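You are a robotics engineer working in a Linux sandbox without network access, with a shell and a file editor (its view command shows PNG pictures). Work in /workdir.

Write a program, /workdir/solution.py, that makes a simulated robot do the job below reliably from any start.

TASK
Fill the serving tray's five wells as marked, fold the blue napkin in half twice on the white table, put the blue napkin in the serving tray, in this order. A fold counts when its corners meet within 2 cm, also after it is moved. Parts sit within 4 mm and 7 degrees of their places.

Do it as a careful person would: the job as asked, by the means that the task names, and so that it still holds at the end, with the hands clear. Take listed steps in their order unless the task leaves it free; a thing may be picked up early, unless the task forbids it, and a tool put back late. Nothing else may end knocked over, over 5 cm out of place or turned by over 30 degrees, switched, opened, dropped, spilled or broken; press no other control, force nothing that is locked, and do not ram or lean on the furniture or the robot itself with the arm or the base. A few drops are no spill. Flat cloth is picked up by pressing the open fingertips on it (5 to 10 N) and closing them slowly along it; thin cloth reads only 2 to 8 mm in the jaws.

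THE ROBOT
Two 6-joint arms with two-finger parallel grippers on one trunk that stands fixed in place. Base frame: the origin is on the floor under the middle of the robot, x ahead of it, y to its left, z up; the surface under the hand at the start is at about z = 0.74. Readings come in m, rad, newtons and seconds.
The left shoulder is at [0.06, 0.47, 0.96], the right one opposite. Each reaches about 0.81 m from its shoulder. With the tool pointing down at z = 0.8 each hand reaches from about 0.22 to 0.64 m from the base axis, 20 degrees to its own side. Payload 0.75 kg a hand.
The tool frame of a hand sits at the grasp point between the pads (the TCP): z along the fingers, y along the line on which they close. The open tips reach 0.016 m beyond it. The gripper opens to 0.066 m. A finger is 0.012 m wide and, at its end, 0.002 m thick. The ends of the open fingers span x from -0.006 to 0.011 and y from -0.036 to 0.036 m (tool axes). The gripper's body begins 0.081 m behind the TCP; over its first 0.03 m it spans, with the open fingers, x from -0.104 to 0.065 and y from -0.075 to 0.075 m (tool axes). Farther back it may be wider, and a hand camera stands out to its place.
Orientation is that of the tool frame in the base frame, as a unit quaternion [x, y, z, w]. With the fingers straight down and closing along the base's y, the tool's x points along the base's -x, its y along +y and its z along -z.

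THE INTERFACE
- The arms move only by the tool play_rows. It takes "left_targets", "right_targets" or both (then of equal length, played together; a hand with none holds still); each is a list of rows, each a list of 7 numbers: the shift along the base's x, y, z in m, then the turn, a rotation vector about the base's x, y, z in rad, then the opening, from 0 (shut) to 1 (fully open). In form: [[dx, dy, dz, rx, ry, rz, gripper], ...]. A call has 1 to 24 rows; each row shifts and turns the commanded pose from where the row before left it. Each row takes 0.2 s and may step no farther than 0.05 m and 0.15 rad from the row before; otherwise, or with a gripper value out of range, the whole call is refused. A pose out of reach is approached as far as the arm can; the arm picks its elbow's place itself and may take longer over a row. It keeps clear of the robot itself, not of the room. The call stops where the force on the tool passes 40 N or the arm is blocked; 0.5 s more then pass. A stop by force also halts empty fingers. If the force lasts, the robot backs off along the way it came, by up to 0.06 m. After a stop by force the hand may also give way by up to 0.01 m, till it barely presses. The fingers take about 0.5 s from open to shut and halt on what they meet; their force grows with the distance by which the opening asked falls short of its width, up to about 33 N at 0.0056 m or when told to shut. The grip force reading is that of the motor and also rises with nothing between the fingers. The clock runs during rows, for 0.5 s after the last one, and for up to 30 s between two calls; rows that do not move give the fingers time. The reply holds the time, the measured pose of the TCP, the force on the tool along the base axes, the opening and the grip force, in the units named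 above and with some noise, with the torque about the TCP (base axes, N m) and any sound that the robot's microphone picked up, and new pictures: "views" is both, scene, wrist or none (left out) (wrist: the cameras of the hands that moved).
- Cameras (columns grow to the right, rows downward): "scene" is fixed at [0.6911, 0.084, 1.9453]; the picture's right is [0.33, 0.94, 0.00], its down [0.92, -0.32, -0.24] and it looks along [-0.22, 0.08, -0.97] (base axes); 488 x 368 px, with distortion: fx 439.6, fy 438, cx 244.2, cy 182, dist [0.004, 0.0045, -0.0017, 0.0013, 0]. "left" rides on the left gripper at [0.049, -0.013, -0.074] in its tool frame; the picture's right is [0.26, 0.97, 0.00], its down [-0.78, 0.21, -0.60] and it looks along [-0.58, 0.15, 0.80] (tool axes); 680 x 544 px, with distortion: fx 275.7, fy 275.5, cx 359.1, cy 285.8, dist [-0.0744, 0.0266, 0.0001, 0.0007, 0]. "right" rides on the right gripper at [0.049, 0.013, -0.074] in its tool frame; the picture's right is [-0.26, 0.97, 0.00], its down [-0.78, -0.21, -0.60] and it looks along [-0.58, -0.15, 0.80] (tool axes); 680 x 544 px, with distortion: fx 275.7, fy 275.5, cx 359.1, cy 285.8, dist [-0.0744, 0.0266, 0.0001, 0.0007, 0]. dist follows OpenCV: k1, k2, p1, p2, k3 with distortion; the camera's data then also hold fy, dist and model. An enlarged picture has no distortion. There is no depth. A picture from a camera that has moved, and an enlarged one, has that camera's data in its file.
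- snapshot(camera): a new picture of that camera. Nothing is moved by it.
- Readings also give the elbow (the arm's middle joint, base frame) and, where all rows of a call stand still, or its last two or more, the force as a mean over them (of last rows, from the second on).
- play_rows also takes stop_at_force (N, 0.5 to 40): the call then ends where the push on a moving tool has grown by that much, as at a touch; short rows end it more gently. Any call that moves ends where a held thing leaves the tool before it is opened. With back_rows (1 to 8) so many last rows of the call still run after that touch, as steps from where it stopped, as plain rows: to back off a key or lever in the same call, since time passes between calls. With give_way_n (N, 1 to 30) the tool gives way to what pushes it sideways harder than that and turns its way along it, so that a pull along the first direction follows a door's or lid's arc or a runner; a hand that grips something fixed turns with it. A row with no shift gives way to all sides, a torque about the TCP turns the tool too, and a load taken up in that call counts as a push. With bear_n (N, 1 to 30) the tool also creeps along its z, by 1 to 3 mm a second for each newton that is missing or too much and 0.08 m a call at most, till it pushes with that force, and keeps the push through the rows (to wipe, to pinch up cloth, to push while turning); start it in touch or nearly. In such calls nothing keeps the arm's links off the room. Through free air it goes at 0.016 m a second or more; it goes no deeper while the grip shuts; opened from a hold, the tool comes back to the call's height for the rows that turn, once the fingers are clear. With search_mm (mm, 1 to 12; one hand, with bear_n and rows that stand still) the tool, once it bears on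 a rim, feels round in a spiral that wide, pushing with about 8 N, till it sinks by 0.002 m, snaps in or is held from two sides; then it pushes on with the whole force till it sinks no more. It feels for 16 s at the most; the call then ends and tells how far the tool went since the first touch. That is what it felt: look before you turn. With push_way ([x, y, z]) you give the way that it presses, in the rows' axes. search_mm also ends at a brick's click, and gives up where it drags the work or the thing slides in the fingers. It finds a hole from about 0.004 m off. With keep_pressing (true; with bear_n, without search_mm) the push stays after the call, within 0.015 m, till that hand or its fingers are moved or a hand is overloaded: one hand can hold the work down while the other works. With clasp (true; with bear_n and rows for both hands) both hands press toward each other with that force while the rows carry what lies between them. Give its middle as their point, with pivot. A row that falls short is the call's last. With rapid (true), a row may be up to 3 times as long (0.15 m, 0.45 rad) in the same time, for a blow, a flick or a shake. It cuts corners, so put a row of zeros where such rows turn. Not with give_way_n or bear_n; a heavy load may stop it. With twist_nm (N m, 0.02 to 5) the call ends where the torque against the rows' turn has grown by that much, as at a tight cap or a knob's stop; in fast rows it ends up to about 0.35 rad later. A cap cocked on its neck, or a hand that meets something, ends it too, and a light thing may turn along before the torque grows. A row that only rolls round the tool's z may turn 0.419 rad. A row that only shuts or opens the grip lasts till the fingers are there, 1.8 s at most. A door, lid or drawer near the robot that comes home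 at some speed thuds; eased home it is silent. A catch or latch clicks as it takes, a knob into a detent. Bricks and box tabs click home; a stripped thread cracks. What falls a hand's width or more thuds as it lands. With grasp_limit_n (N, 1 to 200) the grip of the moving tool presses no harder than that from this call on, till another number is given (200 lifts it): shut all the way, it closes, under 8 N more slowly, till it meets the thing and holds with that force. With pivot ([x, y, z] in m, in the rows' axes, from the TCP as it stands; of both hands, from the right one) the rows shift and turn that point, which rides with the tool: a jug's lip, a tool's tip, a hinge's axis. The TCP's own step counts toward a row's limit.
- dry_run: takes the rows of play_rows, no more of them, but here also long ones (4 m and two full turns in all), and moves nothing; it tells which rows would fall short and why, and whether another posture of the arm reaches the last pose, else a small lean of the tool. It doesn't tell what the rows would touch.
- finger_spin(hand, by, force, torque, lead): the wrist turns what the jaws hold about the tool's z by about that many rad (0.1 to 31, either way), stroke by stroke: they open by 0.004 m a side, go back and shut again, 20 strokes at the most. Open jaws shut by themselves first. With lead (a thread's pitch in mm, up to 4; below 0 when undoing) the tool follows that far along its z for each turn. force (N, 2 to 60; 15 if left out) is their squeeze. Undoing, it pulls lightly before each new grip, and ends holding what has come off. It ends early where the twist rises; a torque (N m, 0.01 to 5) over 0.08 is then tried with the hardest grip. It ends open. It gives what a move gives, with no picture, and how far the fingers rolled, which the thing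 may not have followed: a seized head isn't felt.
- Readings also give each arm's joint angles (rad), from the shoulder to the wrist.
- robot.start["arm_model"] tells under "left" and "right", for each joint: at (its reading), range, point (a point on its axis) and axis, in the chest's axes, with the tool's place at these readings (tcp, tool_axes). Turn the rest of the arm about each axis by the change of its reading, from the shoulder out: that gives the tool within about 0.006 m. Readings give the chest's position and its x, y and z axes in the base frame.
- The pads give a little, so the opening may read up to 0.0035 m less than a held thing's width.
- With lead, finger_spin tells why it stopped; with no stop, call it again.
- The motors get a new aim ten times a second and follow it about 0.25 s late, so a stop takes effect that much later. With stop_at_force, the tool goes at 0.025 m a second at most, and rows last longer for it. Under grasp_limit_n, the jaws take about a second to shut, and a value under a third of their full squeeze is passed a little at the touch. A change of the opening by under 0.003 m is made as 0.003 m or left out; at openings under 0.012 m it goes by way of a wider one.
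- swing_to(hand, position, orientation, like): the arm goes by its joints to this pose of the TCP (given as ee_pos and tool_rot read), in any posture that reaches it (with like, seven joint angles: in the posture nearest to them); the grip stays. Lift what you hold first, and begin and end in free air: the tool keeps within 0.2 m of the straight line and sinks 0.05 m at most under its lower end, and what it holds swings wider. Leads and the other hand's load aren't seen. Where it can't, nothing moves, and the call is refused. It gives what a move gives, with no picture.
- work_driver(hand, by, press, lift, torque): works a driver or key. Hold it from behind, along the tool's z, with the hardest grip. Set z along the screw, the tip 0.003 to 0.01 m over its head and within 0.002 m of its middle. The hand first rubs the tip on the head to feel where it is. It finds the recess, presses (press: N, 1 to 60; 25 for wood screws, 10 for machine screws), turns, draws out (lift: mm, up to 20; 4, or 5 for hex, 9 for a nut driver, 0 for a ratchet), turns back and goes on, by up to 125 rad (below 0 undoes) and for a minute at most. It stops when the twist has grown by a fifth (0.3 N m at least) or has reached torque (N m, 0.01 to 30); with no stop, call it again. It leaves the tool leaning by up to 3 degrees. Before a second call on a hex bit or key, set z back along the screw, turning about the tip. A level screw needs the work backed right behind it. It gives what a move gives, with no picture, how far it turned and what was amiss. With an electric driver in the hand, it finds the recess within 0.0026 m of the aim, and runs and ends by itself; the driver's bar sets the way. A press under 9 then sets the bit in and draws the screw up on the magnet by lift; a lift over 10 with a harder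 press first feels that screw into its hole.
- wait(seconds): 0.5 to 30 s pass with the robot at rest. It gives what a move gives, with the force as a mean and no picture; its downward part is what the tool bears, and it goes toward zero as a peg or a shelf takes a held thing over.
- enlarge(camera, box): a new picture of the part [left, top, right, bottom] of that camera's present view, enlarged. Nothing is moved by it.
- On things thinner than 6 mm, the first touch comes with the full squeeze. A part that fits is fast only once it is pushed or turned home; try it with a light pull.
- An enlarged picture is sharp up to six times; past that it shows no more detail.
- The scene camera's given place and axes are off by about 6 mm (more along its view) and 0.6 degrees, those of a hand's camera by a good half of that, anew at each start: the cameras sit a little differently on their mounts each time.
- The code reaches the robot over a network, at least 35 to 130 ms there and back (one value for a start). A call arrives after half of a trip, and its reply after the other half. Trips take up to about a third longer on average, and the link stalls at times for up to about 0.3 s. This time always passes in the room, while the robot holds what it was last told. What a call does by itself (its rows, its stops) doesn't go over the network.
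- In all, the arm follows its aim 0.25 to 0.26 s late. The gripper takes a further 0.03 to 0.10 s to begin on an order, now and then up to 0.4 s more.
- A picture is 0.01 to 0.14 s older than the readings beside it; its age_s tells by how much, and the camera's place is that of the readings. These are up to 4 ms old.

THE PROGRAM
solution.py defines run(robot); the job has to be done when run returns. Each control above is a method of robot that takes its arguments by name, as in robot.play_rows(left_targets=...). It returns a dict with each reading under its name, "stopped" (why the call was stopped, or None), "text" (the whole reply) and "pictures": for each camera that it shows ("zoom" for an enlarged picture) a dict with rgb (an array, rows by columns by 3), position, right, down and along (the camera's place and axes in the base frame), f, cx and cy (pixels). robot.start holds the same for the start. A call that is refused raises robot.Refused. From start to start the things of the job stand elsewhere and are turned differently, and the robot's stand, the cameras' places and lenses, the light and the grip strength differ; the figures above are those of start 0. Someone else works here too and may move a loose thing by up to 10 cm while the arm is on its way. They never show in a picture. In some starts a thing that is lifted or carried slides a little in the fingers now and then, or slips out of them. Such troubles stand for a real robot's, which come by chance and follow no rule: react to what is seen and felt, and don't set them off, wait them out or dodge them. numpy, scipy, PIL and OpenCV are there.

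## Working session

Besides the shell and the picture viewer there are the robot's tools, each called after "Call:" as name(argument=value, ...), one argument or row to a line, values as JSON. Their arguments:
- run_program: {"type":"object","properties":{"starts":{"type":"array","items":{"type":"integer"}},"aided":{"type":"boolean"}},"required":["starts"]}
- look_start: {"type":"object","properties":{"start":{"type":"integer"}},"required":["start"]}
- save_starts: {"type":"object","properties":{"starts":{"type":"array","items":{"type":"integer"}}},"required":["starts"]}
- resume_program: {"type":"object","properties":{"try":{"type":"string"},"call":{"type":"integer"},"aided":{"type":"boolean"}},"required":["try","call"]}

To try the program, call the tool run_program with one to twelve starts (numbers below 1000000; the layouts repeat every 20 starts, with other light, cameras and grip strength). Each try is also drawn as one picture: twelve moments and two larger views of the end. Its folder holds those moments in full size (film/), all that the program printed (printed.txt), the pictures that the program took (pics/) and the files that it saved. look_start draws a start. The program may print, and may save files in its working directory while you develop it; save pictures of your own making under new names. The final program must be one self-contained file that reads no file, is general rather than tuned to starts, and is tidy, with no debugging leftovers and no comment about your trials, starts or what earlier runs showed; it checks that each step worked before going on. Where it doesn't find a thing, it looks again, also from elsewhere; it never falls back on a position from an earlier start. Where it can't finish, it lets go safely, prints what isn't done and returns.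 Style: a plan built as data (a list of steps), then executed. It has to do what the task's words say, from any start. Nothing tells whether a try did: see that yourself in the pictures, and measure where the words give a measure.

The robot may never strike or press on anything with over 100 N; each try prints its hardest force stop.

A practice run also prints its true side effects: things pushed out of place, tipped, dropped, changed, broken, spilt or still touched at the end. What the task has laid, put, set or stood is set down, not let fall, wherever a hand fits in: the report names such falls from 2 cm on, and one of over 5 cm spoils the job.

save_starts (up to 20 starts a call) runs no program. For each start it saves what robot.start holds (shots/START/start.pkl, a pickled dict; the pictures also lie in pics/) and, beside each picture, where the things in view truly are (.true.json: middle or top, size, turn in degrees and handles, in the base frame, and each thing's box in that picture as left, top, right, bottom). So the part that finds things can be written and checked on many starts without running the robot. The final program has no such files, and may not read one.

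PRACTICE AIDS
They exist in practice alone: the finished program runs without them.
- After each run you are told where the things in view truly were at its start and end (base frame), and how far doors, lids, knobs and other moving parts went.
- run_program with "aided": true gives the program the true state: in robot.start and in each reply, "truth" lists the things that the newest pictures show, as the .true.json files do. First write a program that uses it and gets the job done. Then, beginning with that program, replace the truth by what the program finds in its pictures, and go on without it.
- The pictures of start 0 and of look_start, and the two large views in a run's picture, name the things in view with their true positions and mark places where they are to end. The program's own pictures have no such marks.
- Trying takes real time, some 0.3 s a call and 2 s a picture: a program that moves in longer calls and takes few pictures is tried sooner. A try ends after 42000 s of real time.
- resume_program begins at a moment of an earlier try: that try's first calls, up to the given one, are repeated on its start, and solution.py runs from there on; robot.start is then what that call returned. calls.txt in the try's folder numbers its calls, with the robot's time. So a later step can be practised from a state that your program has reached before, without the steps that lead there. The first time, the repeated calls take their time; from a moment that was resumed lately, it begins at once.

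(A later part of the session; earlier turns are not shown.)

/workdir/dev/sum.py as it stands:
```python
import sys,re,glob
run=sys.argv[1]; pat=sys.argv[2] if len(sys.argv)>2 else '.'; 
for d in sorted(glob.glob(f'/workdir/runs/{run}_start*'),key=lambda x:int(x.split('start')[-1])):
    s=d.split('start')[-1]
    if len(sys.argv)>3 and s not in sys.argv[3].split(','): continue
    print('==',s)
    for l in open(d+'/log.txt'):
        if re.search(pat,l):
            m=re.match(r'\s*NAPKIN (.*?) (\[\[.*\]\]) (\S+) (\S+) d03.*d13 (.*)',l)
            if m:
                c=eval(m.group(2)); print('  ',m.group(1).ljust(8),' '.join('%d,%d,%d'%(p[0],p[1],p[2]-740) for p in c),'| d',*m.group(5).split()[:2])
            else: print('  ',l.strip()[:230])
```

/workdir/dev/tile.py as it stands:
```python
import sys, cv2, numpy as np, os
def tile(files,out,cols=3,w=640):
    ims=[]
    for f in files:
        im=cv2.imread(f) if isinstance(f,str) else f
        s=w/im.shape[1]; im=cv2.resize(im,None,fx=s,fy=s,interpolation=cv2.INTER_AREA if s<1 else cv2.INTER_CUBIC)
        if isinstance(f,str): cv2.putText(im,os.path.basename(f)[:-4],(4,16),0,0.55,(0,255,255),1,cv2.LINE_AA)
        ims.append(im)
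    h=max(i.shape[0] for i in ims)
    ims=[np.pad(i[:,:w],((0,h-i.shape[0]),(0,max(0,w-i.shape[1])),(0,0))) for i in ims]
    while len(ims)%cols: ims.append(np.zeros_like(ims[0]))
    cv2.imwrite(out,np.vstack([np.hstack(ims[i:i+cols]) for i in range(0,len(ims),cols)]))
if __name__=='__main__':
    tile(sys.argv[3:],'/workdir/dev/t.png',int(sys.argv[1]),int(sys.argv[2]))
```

```bash
cd /workdir && for r in 036 037; do python3 dev/sum.py $r 'closed right|test lift|left off|FOLD2|AT seen' | cut -c1-170; done
```

```text
== 0
   closed right [-1.  -1.3  2.2] WIDTH 2.3
   AT seen tip off [-45, -27, 9] corners from goal [[2, 1, 15], [1, -363, 1], [0, -367, 1], [-9, -8, 21]] top 0.765 w 1.9
   closed right [3.1 6.7 4. ] WIDTH 0.0
   AT seen tip off [-48, -32, 8] corners from goal [[-2, -2, 15], [1, -362, 1], [1, -366, 1], [-13, -11, 21]] top 0.765 w 1.9
   closed right [3.7 7.3 4.1] WIDTH 0.0
   AT seen tip off [-49, -35, 11] corners from goal [[-5, -3, 15], [2, -361, 1], [1, -365, 1], [-15, -14, 23]] top 0.767 w 1.9
   closed right [3.2 8.  4.1] WIDTH 2.3
   SPREAD left off 16 [[11, -9, 2], [0, 2, 1], [0, -2, 1], [-2, -13, 2]] at [551, -84] top 0.763 0.27
   FOLD2 misses closed, open [[23, -21], [22, -5]]
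== 1
   closed right [3.2 1.6 3. ] WIDTH 1.8
   AT seen tip off [-43, -28, 10] corners from goal [[-1, 3, 18], [0, -361, 1], [1, -367, 1], [-9, -6, 22]] top 0.768 w 1.8
   closed right [1.4 7.2 5. ] WIDTH 2.2
   SPREAD left off 16 [[5, -12, 3], [-1, 3, 1], [1, -3, 2], [-3, -13, 2]] at [553, -61] top 0.762 0.26
   FOLD2 misses closed, open [[12, -7], [13, 3]]
== 3
   closed right [3.3 2.9 2.6] WIDTH 4.8
   AT seen tip off [-43, -27, 8] corners from goal [[3, -3, 22], [0, -364, 1], [2, -368, 2], [-13, -9, 25]] top 0.767 w 2.1
   closed right [1.7 7.5 4.6] WIDTH 2.1
   SPREAD left off 12 [[4, -4, 2], [0, 2, 1], [0, -2, 2], [-8, -5, 3]] at [551, -87] top 0.766 0.27
   FOLD2 misses closed, open [[8, 8], [11, 0]]
== 4
   closed right [-1.3 -1.8  1.7] WIDTH 2.0
   AT seen tip off [-48, -29, 10] corners from goal [[-1, 2, 17], [2, -361, 1], [2, -366, 1], [-10, -6, 21]] top 0.766 w 2.0
   closed right [ 5.6 10.3  4.4] WIDTH 1.7
   SPREAD left off 16 [[6, -5, 2], [0, 3, 1], [0, -3, 2], [-5, -12, 2]] at [549, -58] top 0.772 0.26
   FOLD2 misses closed, open [[12, -4], [13, 5]]
== 6
   closed right [1.  0.1 2.7] WIDTH 1.7
   AT seen tip off [-50, -28, 8] corners from goal [[-1, 4, 10], [4, -361, 1], [3, -366, 1], [-7, -2, 14]] top 0.764 w 2.0
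   closed right [3.1 7.3 2.7] WIDTH 1.7
== 7
   closed right [2.8 4.3 3.7] WIDTH 2.0
   AT seen tip off [-46, -31, 10] corners from goal [[5, 2, 16], [0, -363, 1], [0, -366, 2], [-6, -2, 18]] top 0.766 w 2.0
   closed right [2.3 9.2 4.6] WIDTH 0.0
   AT seen tip off [-49, -36, 9] corners from goal [[0, 1, 13], [0, -362, 1], [0, -364, 2], [-11, -4, 15]] top 0.765 w 2.0
   closed right [2.6 9.  4.8] WIDTH 2.0
   SPREAD left off 14 [[11, 0, 1], [0, 1, 1], [0, -1, 1], [-2, -4, 2]] at [538, -63] top 0.768 0.27
   FOLD2 misses closed, open [[14, 5], [17, 4]]
== 9
   closed right [-0.4  2.5  2.1] WIDTH 2.5
   AT seen tip off [-43, -28, 8] corners from goal [[4, -1, 19], [2, -363, 1], [2, -366, 2], [-7, -7, 21]] top 0.765 w 2.2
   closed right [1.9 7.8 3.2] WIDTH 2.8
   SPREAD left off 13 [[4, -5, 3], [0, 1, 1], [0, -1, 2], [-7, -10, 2]] at [559, -70] top 0.778 0.26
   FOLD2 misses closed, open [[5, 8], [9, 0]]
== 10
   closed right [3.8 3.3 3.5] WIDTH 2.0
   AT seen tip off [-43, -28, 9] corners from goal [[2, 0, 17], [3, -364, 1], [2, -367, 1], [-8, -7, 20]] top 0.764 w 2.4
   closed right [2.7 8.  4. ] WIDTH 0.0
   AT seen tip off [-43, -33, 8] corners from goal [[1, -3, 16], [1, -363, 1], [0, -366, 1], [-9, -10, 19]] top 0.764 w 2.4
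   closed right [1.6 9.2 4.3] WIDTH 1.7
   SPREAD left off 91 [[6, 75, 2], [0, 2, 1], [0, -2, 1], [-1, -16, 1]] at [506, -121] top 0.769 0.26
== 14
   closed right [ 2.1 -3.2  3.2] WIDTH 1.9
   AT seen tip off [-42, -26, 9] corners from goal [[0, 4, 7], [4, -362, 1], [0, -366, 1], [-11, -8, 22]] top 0.763 w 2.1
   closed right [-2.9 14.3  4.7] WIDTH 1.7
   SPREAD left off 14 [[7, -1, 1], [1, 2, 1], [-1, -2, 1], [-6, -4, 3]] at [540, -86] top 0.765 0.27
   FOLD2 misses closed, open [[12, 6], [14, 3]]
== 17
   closed right [-0.6 -0.5  2.2] WIDTH 4.4
   AT seen tip off [-45, -28, 10] corners from goal [[3, 1, 21], [3, -361, 1], [2, -366, 1], [-7, -6, 23]] top 0.768 w 2.0
   closed right [-1.6 11.4  4.2] WIDTH 2.0
   SPREAD left off 92 [[4, 68, 4], [0, 2, 1], [0, -2, 1], [-4, -24, 1]] at [552, -60] top 0.774 0.27
== 18
   closed right [ 2.7 -1.5  3. ] WIDTH 1.8
   AT seen tip off [-56, -29, 9] corners from goal [[7, 5, 7], [4, -361, 1], [1, -364, 1], [-7, -1, 9]] top 0.764 w 2.2
   closed right [-1.3 15.1  5. ] WIDTH 1.8
   SPREAD left off 15 [[13, 2, 1], [1, 1, 1], [-1, -1, 1], [0, 1, 2]] at [554, -76] top 0.767 0.27
   FOLD2 misses closed, open [[9, 13], [13, 1]]
== 19
   closed right [1.7 1.3 2.3] WIDTH 3.5
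   AT seen tip off [-45, -28, 9] corners from goal [[1, 0, 21], [-3, -359, 1], [-1, -363, 2], [-9, -7, 24]] top 0.767 w 2.3
   closed right [ 0.3 13.4  5. ] WIDTH 2.3
   SPREAD left off 17 [[1, -4, 3], [-1, 2, 1], [1, -2, 2], [-11, -11, 3]] at [555, -79] top 0.78 0.27
   FOLD2 misses closed, open [[0, 14], [5, -2]]
== 0
   closed right [1.6 2.4 2.9] [ 0.2 -0.3  0.6] WIDTH 2.7
   AT seen tip off [-42, -27, 8] corners from goal [[8, -8, 6], [-22, -373, 1], [-1, -366, 1], [-8, -4, 15]] top 0.769 w 1.9
   closed right [-0.9 11.2  3.4] [ 1.3 -0.4  0.4] WIDTH 1.5
   test lift 1.5
   SPREAD left off 26 [[17, -4, 3], [-9, -4, 1], [9, 4, 1], [2, -18, 1]] at [512, -102] top 0.765 0.27
   FOLD2 misses closed, open [[10, -20], [11, -11]]
== 1
   closed right [2.3 1.2 3.1] [ 0.1 -0.4  0.4] WIDTH 1.8
   AT seen tip off [-43, -28, 10] corners from goal [[0, 1, 21], [1, -361, 1], [1, -366, 1], [-8, -7, 24]] top 0.768 w 2.0
   closed right [-5.4 16.2  4.7] [ 1.6 -0.9  1.6] WIDTH 0.0
   AT seen tip off [-43, -30, 11] corners from goal [[0, -1, 21], [1, -360, 1], [1, -365, 1], [-8, -8, 24]] top 0.767 w 1.8
   closed right [-4.4 16.5  4.7] [ 1.5 -1.5  1.7] WIDTH 0.0
   AT seen tip off [-42, -33, 11] corners from goal [[1, -3, 21], [0, -360, 1], [1, -365, 1], [-7, -10, 25]] top 0.768 w 1.8
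   closed right [-5.3 17.5  4. ] [ 1.7 -1.   1.5] WIDTH 0.0
   AT seen tip off [-43, -35, 11] corners from goal [[-1, -5, 21], [0, -360, 1], [2, -365, 1], [-9, -12, 25]] top 0.768 w 1.8
   closed right [-4.5 16.3  4.5] [ 1.4 -1.4  1.3] WIDTH 0.0
   AT seen tip off [-43, -37, 11] corners from goal [[-2, -6, 21], [1, -360, 1], [2, -365, 1], [-10, -13, 25]] top 0.768 w 1.8
   closed right [-5.1 17.1  4.5] [ 1.6 -1.   2.1] WIDTH 0.0
== 3
   closed right [2.2 2.5 2.5] [ 0.3 -0.4 -0.1] WIDTH 1.8
   AT seen tip off [-46, -28, 8] corners from goal [[1, -2, 22], [3, -364, 1], [2, -367, 1], [-9, -9, 23]] top 0.767 w 2.1
   closed right [-1.1 12.2  4.8] [ 1.3 -0.4  0.8] WIDTH 1.8
   test lift 1.8
   SPREAD left off 10 [[4, -1, 2], [1, 1, 1], [-1, -1, 1], [-6, -2, 2]] at [549, -89] top 0.764 0.26
   FOLD2 misses closed, open [[6, 9], [9, 2]]
== 4
   closed right [-0.5 -1.8  1.5] [-0.6  0.  -0.1] WIDTH 2.0
   AT seen tip off [-46, -29, 8] corners from goal [[0, -1, 20], [-2, -362, 1], [0, -367, 2], [-9, -9, 23]] top 0.766 w 2.0
   closed right [-1.4 18.   4.5] [ 2.4 -1.9  0.8] WIDTH 0.0
   AT seen tip off [-47, -37, 9] corners from goal [[-3, -5, 20], [-2, -362, 1], [-1, -365, 2], [-12, -13, 23]] top 0.767 w 2.0
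   closed right [-0.2 17.6  4.2] [ 2.3 -2.1  0.9] WIDTH 0.0
   AT seen tip off [-47, -38, 9] corners from goal [[-3, -7, 20], [-1, -361, 1], [0, -364, 2], [-10, -14, 23]] top 0.767 w 2.0
   closed right [-0.9 17.5  4.1] [ 1.7 -2.3  1.4] WIDTH 1.1
   test lift 1.1
== 6
   closed right [-1.1 -1.1  2.4] [-0.2 -0.  -0.2] WIDTH 1.9
   AT seen tip off [-45, -29, 8] corners from goal [[5, -14, 5], [-29, -377, 1], [2, -365, 1], [-18, -8, 21]] top 0.762 w 1.9
   closed right [-0.9 11.2  1.9] [ 0.9 -0.5  0.6] WIDTH 2.0
   test lift 2.0
   SPREAD left off 46 [[23, 19, 5], [-16, -6, 1], [16, 6, 1], [5, 1, 2]] at [528, -81] top 0.76 0.29
   FOLD2 misses closed, open [[8, 13], [9, 17]]
== 7
   closed right [2.5 3.6 3.7] [ 0.2 -0.6  0.3] WIDTH 2.0
   AT seen tip off [-44, -29, 10] corners from goal [[4, 2, 20], [0, -363, 1], [0, -365, 2], [-6, -3, 20]] top 0.766 w 2.0
   closed right [-18.   27.    3.3] [ 2.1 -0.7  2.9] WIDTH 0.0
   AT seen tip off [-44, -28, 9] corners from goal [[5, 1, 19], [0, -363, 1], [0, -365, 2], [-6, -2, 19]] top 0.765 w 2.4
   closed right [-2.8 17.7  4.5] [ 1.9 -1.1  1.3] WIDTH 0.0
   AT seen tip off [-44, -31, 8] corners from goal [[3, 1, 16], [1, -362, 1], [0, -364, 2], [-8, -4, 17]] top 0.764 w 2.4
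   closed right [-21.6  30.1   3.8] [ 2.2 -1.1  3.6] WIDTH 0.0
   AT seen tip off [-44, -31, 8] corners from goal [[3, 1, 16], [1, -362, 1], [0, -364, 2], [-8, -4, 17]] top 0.764 w 2.4
   closed right [-3.7 17.3  4.7] [ 1.7 -1.5  1.6] WIDTH 0.0
   AT seen tip off [-44, -31, 8] corners from goal [[4, 1, 16], [1, -362, 1], [0, -364, 2], [-8, -4, 17]] top 0.764 w 2.4
   closed right [-22.5  32.2   4. ] [ 2.6 -0.9  3.7] WIDTH 0.0
== 9
   closed right [-0.4 -2.4  2.3] [-0.2  0.2 -0.3] WIDTH 4.0
   AT seen tip off [-46, -29, 8] corners from goal [[5, 1, 19], [1, -362, 1], [2, -366, 2], [-7, -4, 19]] top 0.765 w 2.2
   closed right [-0.6 12.8  3.1] [ 1.1 -0.9  1. ] WIDTH 0.0
   AT seen tip off [-48, -34, 8] corners from goal [[2, -1, 17], [1, -360, 1], [2, -364, 2], [-10, -6, 17]] top 0.764 w 2.2
   closed right [ 0.3 12.   3.1] [ 1.3 -0.8  0.7] WIDTH 2.2
   test lift 2.2
   SPREAD left off 32 [[3, -28, 1], [0, 2, 1], [0, -2, 2], [-7, -29, 1]] at [522, -65] top 0.766 0.27
   FOLD2 misses closed, open [[5, -18], [8, -19]]
== 10
   closed right [2.2 1.7 3.4] [ 0.1 -0.3  0.3] WIDTH 2.4
== 14
   closed right [ 1.  -0.1  3.4] [-0.2 -0.4  0.9] WIDTH 1.9
   AT seen tip off [-45, -27, 8] corners from goal [[8, 1, 14], [2, -364, 1], [1, -367, 1], [-7, -5, 18]] top 0.763 w 2.1
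   closed right [-0.2 12.2  4.5] [ 1.3 -0.9  1.1] WIDTH 1.5
   test lift 0.0
   AT seen tip off [-48, -31, 8] corners from goal [[3, 0, 13], [1, -364, 1], [0, -366, 1], [-11, -6, 16]] top 0.763 w 2.1
   closed right [-1.9 13.1  4.4] [ 1.2 -0.7  0.6] WIDTH 1.9
   test lift 1.9
   SPREAD left off 27 [[11, -23, 1], [0, 1, 1], [0, -1, 1], [-2, -26, 1]] at [514, -74] top 0.766 0.27
   FOLD2 misses closed, open [[17, -33], [16, -16]]
== 17
   closed right [-1.8  0.9  2. ] [-0.2 -0.  -0.1] WIDTH 2.0
   AT seen tip off [-43, -28, 9] corners from goal [[5, -13, 9], [-32, -377, 1], [1, -366, 1], [-8, -6, 23]] top 0.765 w 2.0
   closed right [-5.5 15.2  3.9] [ 1.4 -0.7  1.4] WIDTH 0.0
   AT seen tip off [-42, -31, 9] corners from goal [[6, -17, 10], [-31, -375, 1], [2, -364, 1], [-8, -10, 23]] top 0.765 w 2.0
   closed right [-22.   27.3   2.8] [ 1.6 -0.8  3.5] WIDTH 0.0
   AT seen tip off [-42, -30, 9] corners from goal [[6, -17, 10], [-31, -375, 1], [2, -364, 1], [-8, -9, 23]] top 0.765 w 2.0
   closed right [-4.6 16.5  3.7] [ 1.5 -0.7  1.6] WIDTH 0.0
   AT seen tip off [-43, -33, 9] corners from goal [[5, -19, 10], [-30, -376, 1], [3, -364, 1], [-9, -11, 23]] top 0.765 w 2.0
   closed right [-6.2 17.2  4. ] [ 1.4 -0.8  1.8] WIDTH 0.0
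   AT seen tip off [-41, -33, 9] corners from goal [[7, -19, 11], [-31, -375, 1], [2, -364, 1], [-7, -11, 24]] top 0.765 w 2.0
   closed right [-23.7  28.9   3.1] [ 1.8 -0.4  3.6] WIDTH 0.0
== 18
   closed right [0.2 0.5 3.3] [ 0.1 -0.4  0. ] WIDTH 1.8
   AT seen tip off [-44, -28, 8] corners from goal [[7, 1, 15], [1, -362, 1], [0, -365, 1], [-7, -3, 16]] top 0.763 w 2.2
   closed right [ 3.4 12.1  5. ] [ 1.4 -1.   0.8] WIDTH 0.0
   AT seen tip off [-44, -32, 8] corners from goal [[5, 0, 13], [1, -361, 1], [0, -363, 1], [-8, -5, 15]] top 0.763 w 2.2
   closed right [ 2.3 12.9  4.3] [ 1.4 -1.1  0.9] WIDTH 1.8
   test lift 1.8
   SPREAD left off 21 [[12, -17, 1], [1, 1, 1], [-1, -1, 1], [-2, -17, 1]] at [547, -69] top 0.763 0.27
   FOLD2 misses closed, open [[10, -7], [15, -21]]
== 19
   closed right [3.  1.9 2.7] [ 0.1 -0.9 -0. ] WIDTH 3.1
   AT seen tip off [-45, -29, 9] corners from goal [[-2, 2, 21], [-1, -359, 1], [0, -363, 1], [-9, -4, 22]] top 0.767 w 2.0
   closed right [-1.  16.   4.8] [ 2.  -1.8  1. ] WIDTH 0.0
   AT seen tip off [-45, -32, 9] corners from goal [[-3, -1, 21], [0, -358, 1], [0, -362, 1], [-9, -7, 21]] top 0.767 w 2.0
   closed right [-1.3 16.8  4.5] [ 1.6 -2.2  1.4] WIDTH 0.0
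   AT seen tip off [-47, -37, 9] corners from goal [[-6, -4, 21], [0, -359, 1], [0, -363, 1], [-12, -11, 21]] top 0.767 w 2.0
   closed right [-1.7 17.   4.6] [ 1.4 -1.9  1.3] WIDTH 0.0
   AT seen tip off [-46, -37, 9] corners from goal [[-4, -4, 21], [0, -358, 1], [0, -362, 1], [-11, -11, 21]] top 0.767 w 2.0
   closed right [-1.7 16.1  4.5] [ 1.3 -2.1  1.7] WIDTH 0.0
   AT seen tip off [-46, -38, 9] corners from goal [[-5, -4, 21], [1, -357, 1], [1, -362, 1], [-11, -12, 21]] top 0.767 w 2.0
   closed right [-1.8 15.1  4.2] [ 1.3 -1.8  1.3] WIDTH 0.0
```

```bash
cd /workdir && grep -n "laid(" dev/e*.py dev/src_0*/f_fold.py | cut -c1-220; grep -n "def nip" -A14 dev/src_036/f_fold.py; grep -n "def take_closed_corner" -A18 dev/src_036/f_fold.py; ls runs | sed 's/_.*//' | sort -u | tr '\n' ' '
```

```text
dev/src_032/f_fold.py:202:    def laid(back, height):
dev/src_032/f_fold.py:207:    carry([top @ pose([0, -0.045, -0.012]), laid(0.075, V["mid_h"]), laid(0.035, 0.07)], 0.02, views="both")
dev/src_032/f_fold.py:211:    carry([laid(0.012, 0.033), laid(0, V["lay_h"])], 0.012, views="both")
dev/src_033/f_fold.py:290:    def laid(back, height):
dev/src_033/f_fold.py:301:    carry([top @ pose([0, -0.045, -0.012]), laid(0.075, 0.115), laid(0.035, 0.07)], 0.02)
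dev/src_033/f_fold.py:302:    carry([laid(0.012, 0.033), laid(0, 0.014)], 0.012, views="both")
dev/src_036/f_fold.py:331:    def laid(back, height):
dev/src_036/f_fold.py:342:    carry([top @ pose([0, -0.045, -0.012]), laid(0.075, 0.115), laid(0.035, 0.07)], 0.02)
dev/src_036/f_fold.py:343:    carry([laid(0.012, 0.033), laid(0, 0.014)], 0.012, views="both")
dev/src_037/f_fold.py:337:    def laid(back, height):
dev/src_037/f_fold.py:348:    carry([top @ pose([0, -0.045, -0.012]), laid(0.075, 0.115), laid(0.035, 0.07)], 0.02)
dev/src_037/f_fold.py:349:    carry([laid(0.012, 0.033), laid(0, 0.014)], 0.012, views="both")
17:def nip(anchor, outward, opening, lean=0.0):
18-    """A pinch in which one finger stays on the cloth at the anchor and the other one sweeps the border up against it.
19-
20-    The sweeping finger starts on the bare table, so it is set a little lower.
21-    """
22-    axes = turn(np.cross(UP, outward) * V["tilt"]) @ pointing_down(heading(outward) - np.pi / 2, lean)
23-    middle = on_table(anchor) + outward * opening / 2 + UP * 0.006 * np.sin(lean)
24-    return Pinch(tip_at(middle, axes), opening, -outward * opening / 2)
25-
26-
27-def backed_off(arm, tool):
28-    return arm.leaning(raised(tool @ pose(-0.05 * UP), 0.045), tool[:3, 1], 0.006)
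29-
30-
31-def lift_off(body, arms):
303:def take_closed_corner(body, weave):
304-    """Nips the crease's left end with the right hand; returns where the nipped place lay."""
305-    for depth in V["deep"] + np.array([0, 0.005, 0.010, 0.005]):
306-        strip = see_strip(body, weave)
307-        across, along = weave.frame[:3, 0], weave.frame[:3, 1]
308-        anchor = strip.border(weave.at(0, HALF_SIDE - 0.045), -across) + V["across"] * across + (0.045 - depth) * along
309-        state("seen", body.left, weave.at(HALF_SIDE, HALF_SIDE), weave.frame)
310-        hold = nip(anchor, level(heading(along) + np.radians(32)), depth + 0.023, np.radians(44))
311-        if pinch(body, flat_edges(strip, weave, 0.12), {body.right: hold}, 3, 0.016):
312-            return anchor
313-    raise Trouble("the napkin's closed corner is not caught")
314-
315-
316-def fold_again(body, tray, weave):
317-    """Lifts the strip's left end by both corners, draws the strip along, and lays that end over on the other one."""
318-    left, right = body.left, body.right
319-    see_strip(body, weave)
320-    held = (weave.at(HALF_SIDE, HALF_SIDE) - apply(left.tool, TIP)) @ weave.frame[:3, :3]; note("held", ints(held))
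321-    tips = {right: take_closed_corner(body, weave), left: on_table(apply(left.tool, TIP))}
002 003 004 005 006 007 008 009 010 011 012 013 014 015 016 017 018 019 020 021 022 023 024 025 026 027 028 029 030 031 032 033 034 035 036 037 
```

```bash
cd /workdir && cat dev/pic2.py dev/calls.py dev/t35.py; ls runs/037_start9/pics | sed -n 1,200p | tr '\n' ' '
```

```text
"""usage: pic2.py COLS WIDTH run:starts:kind:call,call ... (pictures by my call number, nearest at or after)"""
import sys, glob, os, cv2, numpy as np; sys.path.insert(0,'/workdir/dev')
from tile import tile
from calls import calls
def files(run,s,kind):
    d=f'/workdir/runs/{run}_start{s}/pics/'
    ids=sorted({int(os.path.basename(x).split('_')[0]) for x in glob.glob(d+'*.png')})[1:]
    withpics=[i for i,(n,k,r) in enumerate(calls(run,s),1) if n in('snapshot','enlarge') or k.get('views') not in (None,'none')]
    if len(ids)!=len(withpics): print('count mismatch',len(ids),len(withpics))
    return {c:f for c,i in zip(withpics,ids) for f in [f'{d}{i:03d}_{kind}.png'] if os.path.exists(f)}
if __name__=='__main__':
    ims=[]
    for a in sys.argv[3:]:
        run,starts,kind,idx=a.split(':')
        for s in starts.split(','):
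            fs=files(run,s,kind)
            for i in map(int,idx.split(',')):
                c=min(x for x in fs if x>=i) if i>=0 else sorted(fs)[i]
                im=cv2.LUT(cv2.imread(fs[c]),((np.arange(256)/255)**0.8*255).astype('uint8')); cv2.putText(im,f's{s} {c} {kind}',(4,24),0,0.8*im.shape[1]/680,(0,255,255),2,cv2.LINE_AA); ims.append(im)
    tile(ims,'/workdir/dev/t.png',int(sys.argv[1]),int(sys.argv[2]))
import sys,pickle,numpy as np
def calls(run,s):
    f=open(f'/workdir/runs/{run}_start{s}/calls.pkl','rb'); out=[]
    while True:
        try: out.append(pickle.load(f))
        except EOFError: return out
def napkin(r):
    for t in r.get('truth') or []:
        if t['name']=='blue napkin': return np.array(t['own_corners'])*1e3
if __name__=='__main__':
    run=sys.argv[1]; lo,hi=map(int,sys.argv[3].split(':'))
    for s in sys.argv[2].split(','):
        c=calls(run,s); print('==',s)
        for i,(n,k,r) in list(enumerate(c,1))[lo:hi or None]:
            p=napkin(r)
            if p is not None and 'left_ee_pos' in r: print(i,(1e3*np.array(r['left_ee_pos'])-[0,0,740]).round().astype(int),round(r['left_width']*1e3,1),' '.join('%d,%d,%d'%tuple(q-[0,0,740]) for q in p))
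"""offline: cloth steps on the kinematic stand-in with a seated tray; usage t35.py EXTRA STARTS"""
import sys; sys.path.insert(0,'dev')
import numpy as np, offl, fake, util, synth
S=offl.load(sys.argv[1]); quiet=len(sys.argv)>3
S.Arm.take_bearings=lambda *a,**k: np.eye(4)
P=synth.picture; F=S.flat
real_see=S.see_napkin; real_plan=S.make_plan; real_end=S.crease_end
for n in map(int,sys.argv[2].split(',')):
    print('=====',n); T=util.truth(n); S.start_number=lambda:n; S.STARTS=[n]
    tr=[t for t in __import__('json').load(open(__import__('glob').glob(f'shots/{n}/pics/*scene.true.json')[0])) if t['name']=='serving tray'][0] if False else None
    row=[l for l in open('dev/layouts.txt').read().split('== ')[n+1].split('\n') if 'serving tray' in l][0]
    c=eval(row[row.index('['):row.index(']')+1]); yaw=np.radians(float(row.split()[-1]))
    oc=np.array(T['blue napkin']['own_corners']); f0=F(oc.mean(0),S.heading(oc[3]-oc[0]+oc[2]-oc[1]))
    st={'stage':0,'y':0.045,'drag':0}
    def survey(self,body):
        self.frame=F(c,yaw); self.tops={p:S.inverse(self.frame)@self.seat(p) for p in S.PARTS}; self.seated=set(S.PARTS); st['tray']=self; S.park(body,body.arms.values())
    S.Tray.survey=survey
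    def see(body,h):
        who=sys._getframe(1).f_code.co_name
        if who=='take_sides': pic=P(S.pose([0,-st['drag'],0])@f0); st["drag"]=0.06*(n in (0,4,6,17))
        elif who=='see_strip': pic=P(F((0.357,st['y']-0.14),0.01),(0,1))
        elif who=='fold_again': pic=P(F((0.357,0.10),0.0),(0,1),(-1,-0.03))
        elif sys._getframe(2).f_code.co_name=='check_tray': pic=P(S.bay_frame(st['tray'])@F((-0.09,0.09),np.pi)@S.pose([0,0,-0.74]),(-1,0),(0,1))
        else: pic=P(F((0.357,0.10),np.pi),(-1,0),(0,1))
        return S.Cloth(S.View(pic),0.74,((0.16,-0.42),(0.86,0.6)))
    S.see_napkin=see
    def end(a,t): st['y']=real_end(a,t); return st['y']
    S.crease_end=end
    S.make_plan=lambda:[S.Step('survey',lambda b,t:t.survey(b),())]+real_plan()[6:]
    S.get_bearings=lambda b,t:t.survey(b); S.TRUTH['blue napkin']=T['blue napkin']
    f=fake.Fake(S,n,[None])
    def trace(b,r,p):
        a=b.left; room=st['tray'].clearance(S.apply(a.tool,np.r_[S.hand_points(a.width),a.wrist+S.grid(*[[-0.04,0,0.04]]*3)])) if 'tray' in st else 1
        if not quiet or room<0.012: print(f.n,round(r['t'],1),[(a.name[0],S.ints(S.apply(a.tool,S.TIP)),np.degrees(a.angles).round().astype(int).tolist()) for a in p],'room',round(1e3*room))
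    S.trace=trace
    S.say=(lambda *a: print(*a) if any(k in str(a) for k in ('left_y','draw clear','room','FINAL','FOLD2','TROUBLE','DONE','hands','TRIAL')) else None) if quiet else print
    S.trial(f)
000_left.json 000_left.png 000_right.json 000_right.png 000_scene.json 000_scene.png 002_scene.json 002_scene.png 003_zoom.json 003_zoom.png 004_left.json 004_left.png 006_left.json 006_left.png 009_scene.json 009_scene.png 010_zoom.json 010_zoom.png 011_left.json 011_left.png 011_right.json 011_right.png 014_left.json 014_left.png 014_right.json 014_right.png 015_left.json 015_left.png 015_right.json 015_right.png 018_left.json 018_left.png 018_right.json 018_right.png 022_left.json 022_left.png 022_right.json 022_right.png 028_scene.json 028_scene.png 029_zoom.json 029_zoom.png 031_scene.json 031_scene.png 032_zoom.json 032_zoom.png 033_right.json 033_right.png 036_right.json 036_right.png 037_left.json 037_left.png 038_left.json 038_left.png 040_left.json 040_left.png 041_left.json 041_left.png 045_scene.json 045_scene.png 046_zoom.json 046_zoom.png 048_scene.json 048_scene.png 049_zoom.json 049_zoom.png 050_right.json 050_right.png 053_right.json 053_right.png 054_right.json 054_right.png 059_scene.json 059_scene.png 060_zoom.json 060_zoom.png 061_right.json 061_right.png 064_right.json 064_right.png 065_right.json 065_right.png 067_right.json 067_right.png 068_left.json 068_left.png 068_right.json 068_right.png 069_left.json 069_left.png 069_right.json 069_right.png 070_scene.json 070_scene.png 071_zoom.json 071_zoom.png 073_left.json 073_left.png 073_right.json 073_right.png 073_scene.json 073_scene.png 074_right.json 074_right.png 075_right.json 075_right.png 078_left.json 078_left.png 079_left.json 079_left.png 084_scene.json 084_scene.png 085_zoom.json 085_zoom.png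 087_scene.json 087_scene.png 088_zoom.json 088_zoom.png 089_left.json 089_left.png 091_left.json 091_left.png 093_left.json 093_left.png 094_left.json 094_left.png 096_left.json 096_left.png 098_left.json 098_left.png 100_scene.json 100_scene.png 101_zoom.json 101_zoom.png 102_right.json 102_right.png 104_right.json 104_right.png 108_scene.json 108_scene.png 110_scene.json 110_scene.png 111_zoom.json 111_zoom.png 112_right.json 112_right.png 114_right.json 114_right.png 115_left.json 115_left.png 118_left.json 118_left.png 119_left.json 119_left.png 123_left.json 123_left.png 125_left.json 125_left.png 126_left.json 126_left.png 129_scene.json 129_scene.png 130_zoom.json 130_zoom.png 131_left.json 131_left.png 133_left.json 133_left.png 134_left.json 134_left.png 136_left.json 136_left.png 138_left.json 138_left.png 139_left.json 139_left.png 141_scene.json 141_scene.png 142_zoom.json 142_zoom.png 143_right.json 143_right.png 145_right.json 145_right.png 149_scene.json 149_scene.png 151_scene.json 151_scene.png 152_zoom.json 152_zoom.png 153_right.json 153_right.png 155_right.json 155_right.png 156_left.json 156_left.png 159_left.json 159_left.png 160_left.json 160_left.png 
```

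```bash
cd /workdir && grep -n "^def pinch" -A28 dev/src_036/f_fold.py; for r in 032 033 034; do ls runs | grep ^$r | tr '\n' ' '; done; python3 dev/sum.py 033 'VARIANT|closed right|left off' | cut -c1-200 | head -80
```

```text
73:def pinch(body, edges, pinches, force, hover, tries=1):
74-    """Shuts the pressed fingertips along the cloth; False, with the cloth let go again, if one has caught nothing."""
75-    def sweep(shares, lag):
76-        widths = {arm: np.r_[np.linspace(each.opening, 0.013, 11), np.zeros(4)][shares] for arm, each in pinches.items()}
77-        ways = {arm: [pose(arm.aim[:3, 3] + each.sweep * (arm.opening - width) / each.opening + unit(each.sweep) * lag * min(1, row / 4), arm.aim)
78-                      for row, width in enumerate(widths[arm], 1)] for arm, each in pinches.items()}
79-        body.play(ways, widths, bear_n=force, push_way=DOWN, views="wrist")
80-
81-    if not press(body, edges, pinches, force, hover, tries):
82-        return False
83-    sweep(np.arange(1, 15), V["lag"])
84-    for arm, each in pinches.items(): note("closed", arm.name, 1e3 * (apply(arm.tool, TIP) - apply(each.tool, TIP) - each.sweep), "WIDTH", round(1e3 * arm.width, 1))
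85-    nap("closed")
86-    missed = [arm for arm in pinches if arm.width < THINNEST_HOLD]
87-    if missed:
88-        lift_off(body, missed)
89-        pinches = {arm: each for arm, each in pinches.items() if arm not in missed}
90-        if pinches:
91-            sweep(np.arange(10, -1, -1), 0.0)
92-            lift_off(body, pinches)
93-    return not missed
94-
95-
96-def check_hold(arms):
97-    if min(arm.width for arm in arms) < THINNEST_HOLD:
98-        raise Trouble("the napkin has slipped out of the fingers")
99-
100-
101-def let_go(body, arm, outward, opening):
032_start1 032_start10 032_start11 032_start12 032_start15 032_start19 032_start2 032_start3 032_start5 032_start7 032_start8 032_start9 033_start0 033_start1 033_start10 033_start14 033_start17 033_start18 033_start19 033_start3 033_start4 033_start6 033_start7 033_start9 034_start10 == 0
   VARIANT {'shift': 0.0, 'pin': 3, 'low': 0.005, 'from': 0.042, 'depth': 0.023, 'deep': 0.026, 'across': 0.016, 'tail': 0.034, 'open_r': 0.044, 'more': 0.005}
   closed right [-1.6 -1.   2.9] WIDTH 1.9
   closed right [-1.9 12.8  3.4] WIDTH 0.0
   closed right [-0.3 11.9  3.5] WIDTH 2.3
   SPREAD left off 19 [[1, -14, 3], [1, 1, 1], [-1, -1, 1], [-10, -16, 1]] at [530, -81] top 0.766 0.27
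== 1
   VARIANT {'shift': -0.003, 'pin': 3, 'low': 0.007, 'from': 0.042, 'depth': 0.023, 'deep': 0.026, 'across': 0.016, 'tail': 0.034, 'open_r': 0.044, 'more': 0.005}
   closed right [0.6 1.2 2.8] WIDTH 2.2
   closed right [-1.2 12.5  4.3] WIDTH 2.0
   SPREAD left off 19 [[6, -15, 1], [-1, 2, 1], [1, -2, 2], [-3, -17, 1]] at [549, -67] top 0.77 0.26
== 3
   VARIANT {'shift': 0.0, 'pin': 5, 'low': 0.005, 'from': 0.042, 'depth': 0.023, 'deep': 0.031, 'across': 0.016, 'tail': 0.034, 'open_r': 0.044, 'more': 0.005}
   closed right [1.5 0.6 2.6] WIDTH 1.8
   closed right [-1.6 13.2  5. ] WIDTH 0.0
   closed right [-1.7 11.8  4.6] WIDTH 1.8
   SPREAD left off 12 [[8, -9, 1], [0, 1, 1], [0, -1, 1], [-1, -10, 1]] at [521, -96] top 0.76 0.27
== 4
   VARIANT {'shift': -0.003, 'pin': 3, 'low': 0.007, 'from': 0.042, 'depth': 0.023, 'deep': 0.031, 'across': 0.016, 'tail': 0.034, 'open_r': 0.044, 'more': 0.005}
   closed right [-1.1 -2.7  1.6] WIDTH 8.4
== 6
   VARIANT {'shift': 0.0, 'pin': 3, 'low': 0.005, 'from': 0.042, 'depth': 0.023, 'deep': 0.026, 'across': 0.02, 'tail': 0.034, 'open_r': 0.044, 'more': 0.005}
   closed right [-3.4 -1.7  2.4] WIDTH 2.4
   closed right [-3.6 -1.9  2.8] WIDTH 2.4
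   closed right [-0.5 12.5  1.9] WIDTH 2.4
   SPREAD left off 57 [[-30, -38, 1], [-1, 11, 1], [1, -11, 1], [-8, -24, 5]] at [548, -72] top 0.765 0.28
== 7
   VARIANT {'shift': -0.003, 'pin': 0, 'low': 0.004, 'from': 0.042, 'depth': 0.023, 'deep': 0.026, 'across': 0.02, 'tail': 0.034, 'open_r': 0.044, 'more': 0.005}
   closed right [3.  1.7 3.9] WIDTH 1.6
   closed right [-1.5 13.9  4.6] WIDTH 1.6
   SPREAD left off 12 [[6, -2, 2], [0, 2, 1], [0, -2, 2], [-5, -6, 3]] at [542, -76] top 0.763 0.27
== 9
   VARIANT {'shift': 0.0, 'pin': 3, 'low': 0.005, 'from': 0.042, 'depth': 0.023, 'deep': 0.031, 'across': 0.02, 'tail': 0.034, 'open_r': 0.044, 'more': 0.005}
   closed right [ 0.9 -1.8  2.2] WIDTH 3.4
   closed right [-1.2 13.4  3.2] WIDTH 2.8
   SPREAD left off 19 [[10, -16, 3], [-1, 0, 1], [1, 0, 2], [-1, -19, 1]] at [542, -74] top 0.773 0.27
== 10
   VARIANT {'shift': -0.003, 'pin': 3, 'low': 0.007, 'from': 0.042, 'depth': 0.023, 'deep': 0.031, 'across': 0.02, 'tail': 0.034, 'open_r': 0.044, 'more': 0.005}
   closed right [2.7 1.8 3.8] WIDTH 2.0
   closed right [-1.8 13.6  4.1] WIDTH 3.4
   SPREAD left off 16 [[7, -10, 1], [1, 2, 1], [-1, -2, 1], [-5, -13, 2]] at [532, -80] top 0.76 0.27
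== 14
   VARIANT {'shift': 0.0, 'pin': 5, 'low': 0.005, 'from': 0.042, 'depth': 0.023, 'deep': 0.026, 'across': 0.016, 'tail': 0.034, 'open_r': 0.044, 'more': 0.005}
   closed right [-1.9  0.6  3.2] WIDTH 1.9
   closed right [-2.3 13.6  4.4] WIDTH 1.7
   SPREAD left off 8 [[2, -4, 3], [0, 3, 1], [0, -3, 1], [-4, -4, 2]] at [549, -83] top 0.769 0.26
== 17
   VARIANT {'shift': -0.003, 'pin': 3, 'low': 0.007, 'from': 0.042, 'depth': 0.023, 'deep': 0.026, 'across': 0.016, 'tail': 0.034, 'open_r': 0.044, 'more': 0.005}
   closed right [-2.4 -0.5  2. ] WIDTH 2.4
   closed right [-3.  13.1  4.4] WIDTH 0.0
   closed right [-0.9 12.1  4.3] WIDTH 2.0
   SPREAD left off 30 [[0, -21, 1], [1, 1, 1], [-1, -1, 1], [-13, -25, 1]] at [552, -60] top 0.761 0.27
== 18
   VARIANT {'shift': 0.0, 'pin': 3, 'low': 0.005, 'from': 0.042, 'depth': 0.023, 'deep': 0.031, 'across': 0.016, 'tail': 0.034, 'open_r': 0.044, 'more': 0.005}
   closed right [-1.2 -2.5  3.1] WIDTH 1.8
   closed right [-1.  13.9  4.4] WIDTH 1.8
   SPREAD left off 14 [[11, -9, 1], [1, 1, 1], [-1, -1, 1], [-2, -9, 1]] at [557, -61] top 0.76 0.27
== 19
   VARIANT {'shift': -0.003, 'pin': 0, 'low': 0.004, 'from': 0.042, 'depth': 0.023, 'deep': 0.031, 'across': 0.016, 'tail': 0.034, 'open_r': 0.044, 'more': 0.005}
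   closed right [ 1.3 -0.   2.5] WIDTH 2.0
   closed right [ 0.4 14.4  5. ] WIDTH 0.0
   closed right [ 0.2 11.8  4.4] WIDTH 2.0
   SPREAD left off 15 [[-3, -9, 3], [0, 2, 1], [0, -2, 1], [-9, -9, 2]] at [547, -78] top 0.768 0.26
```

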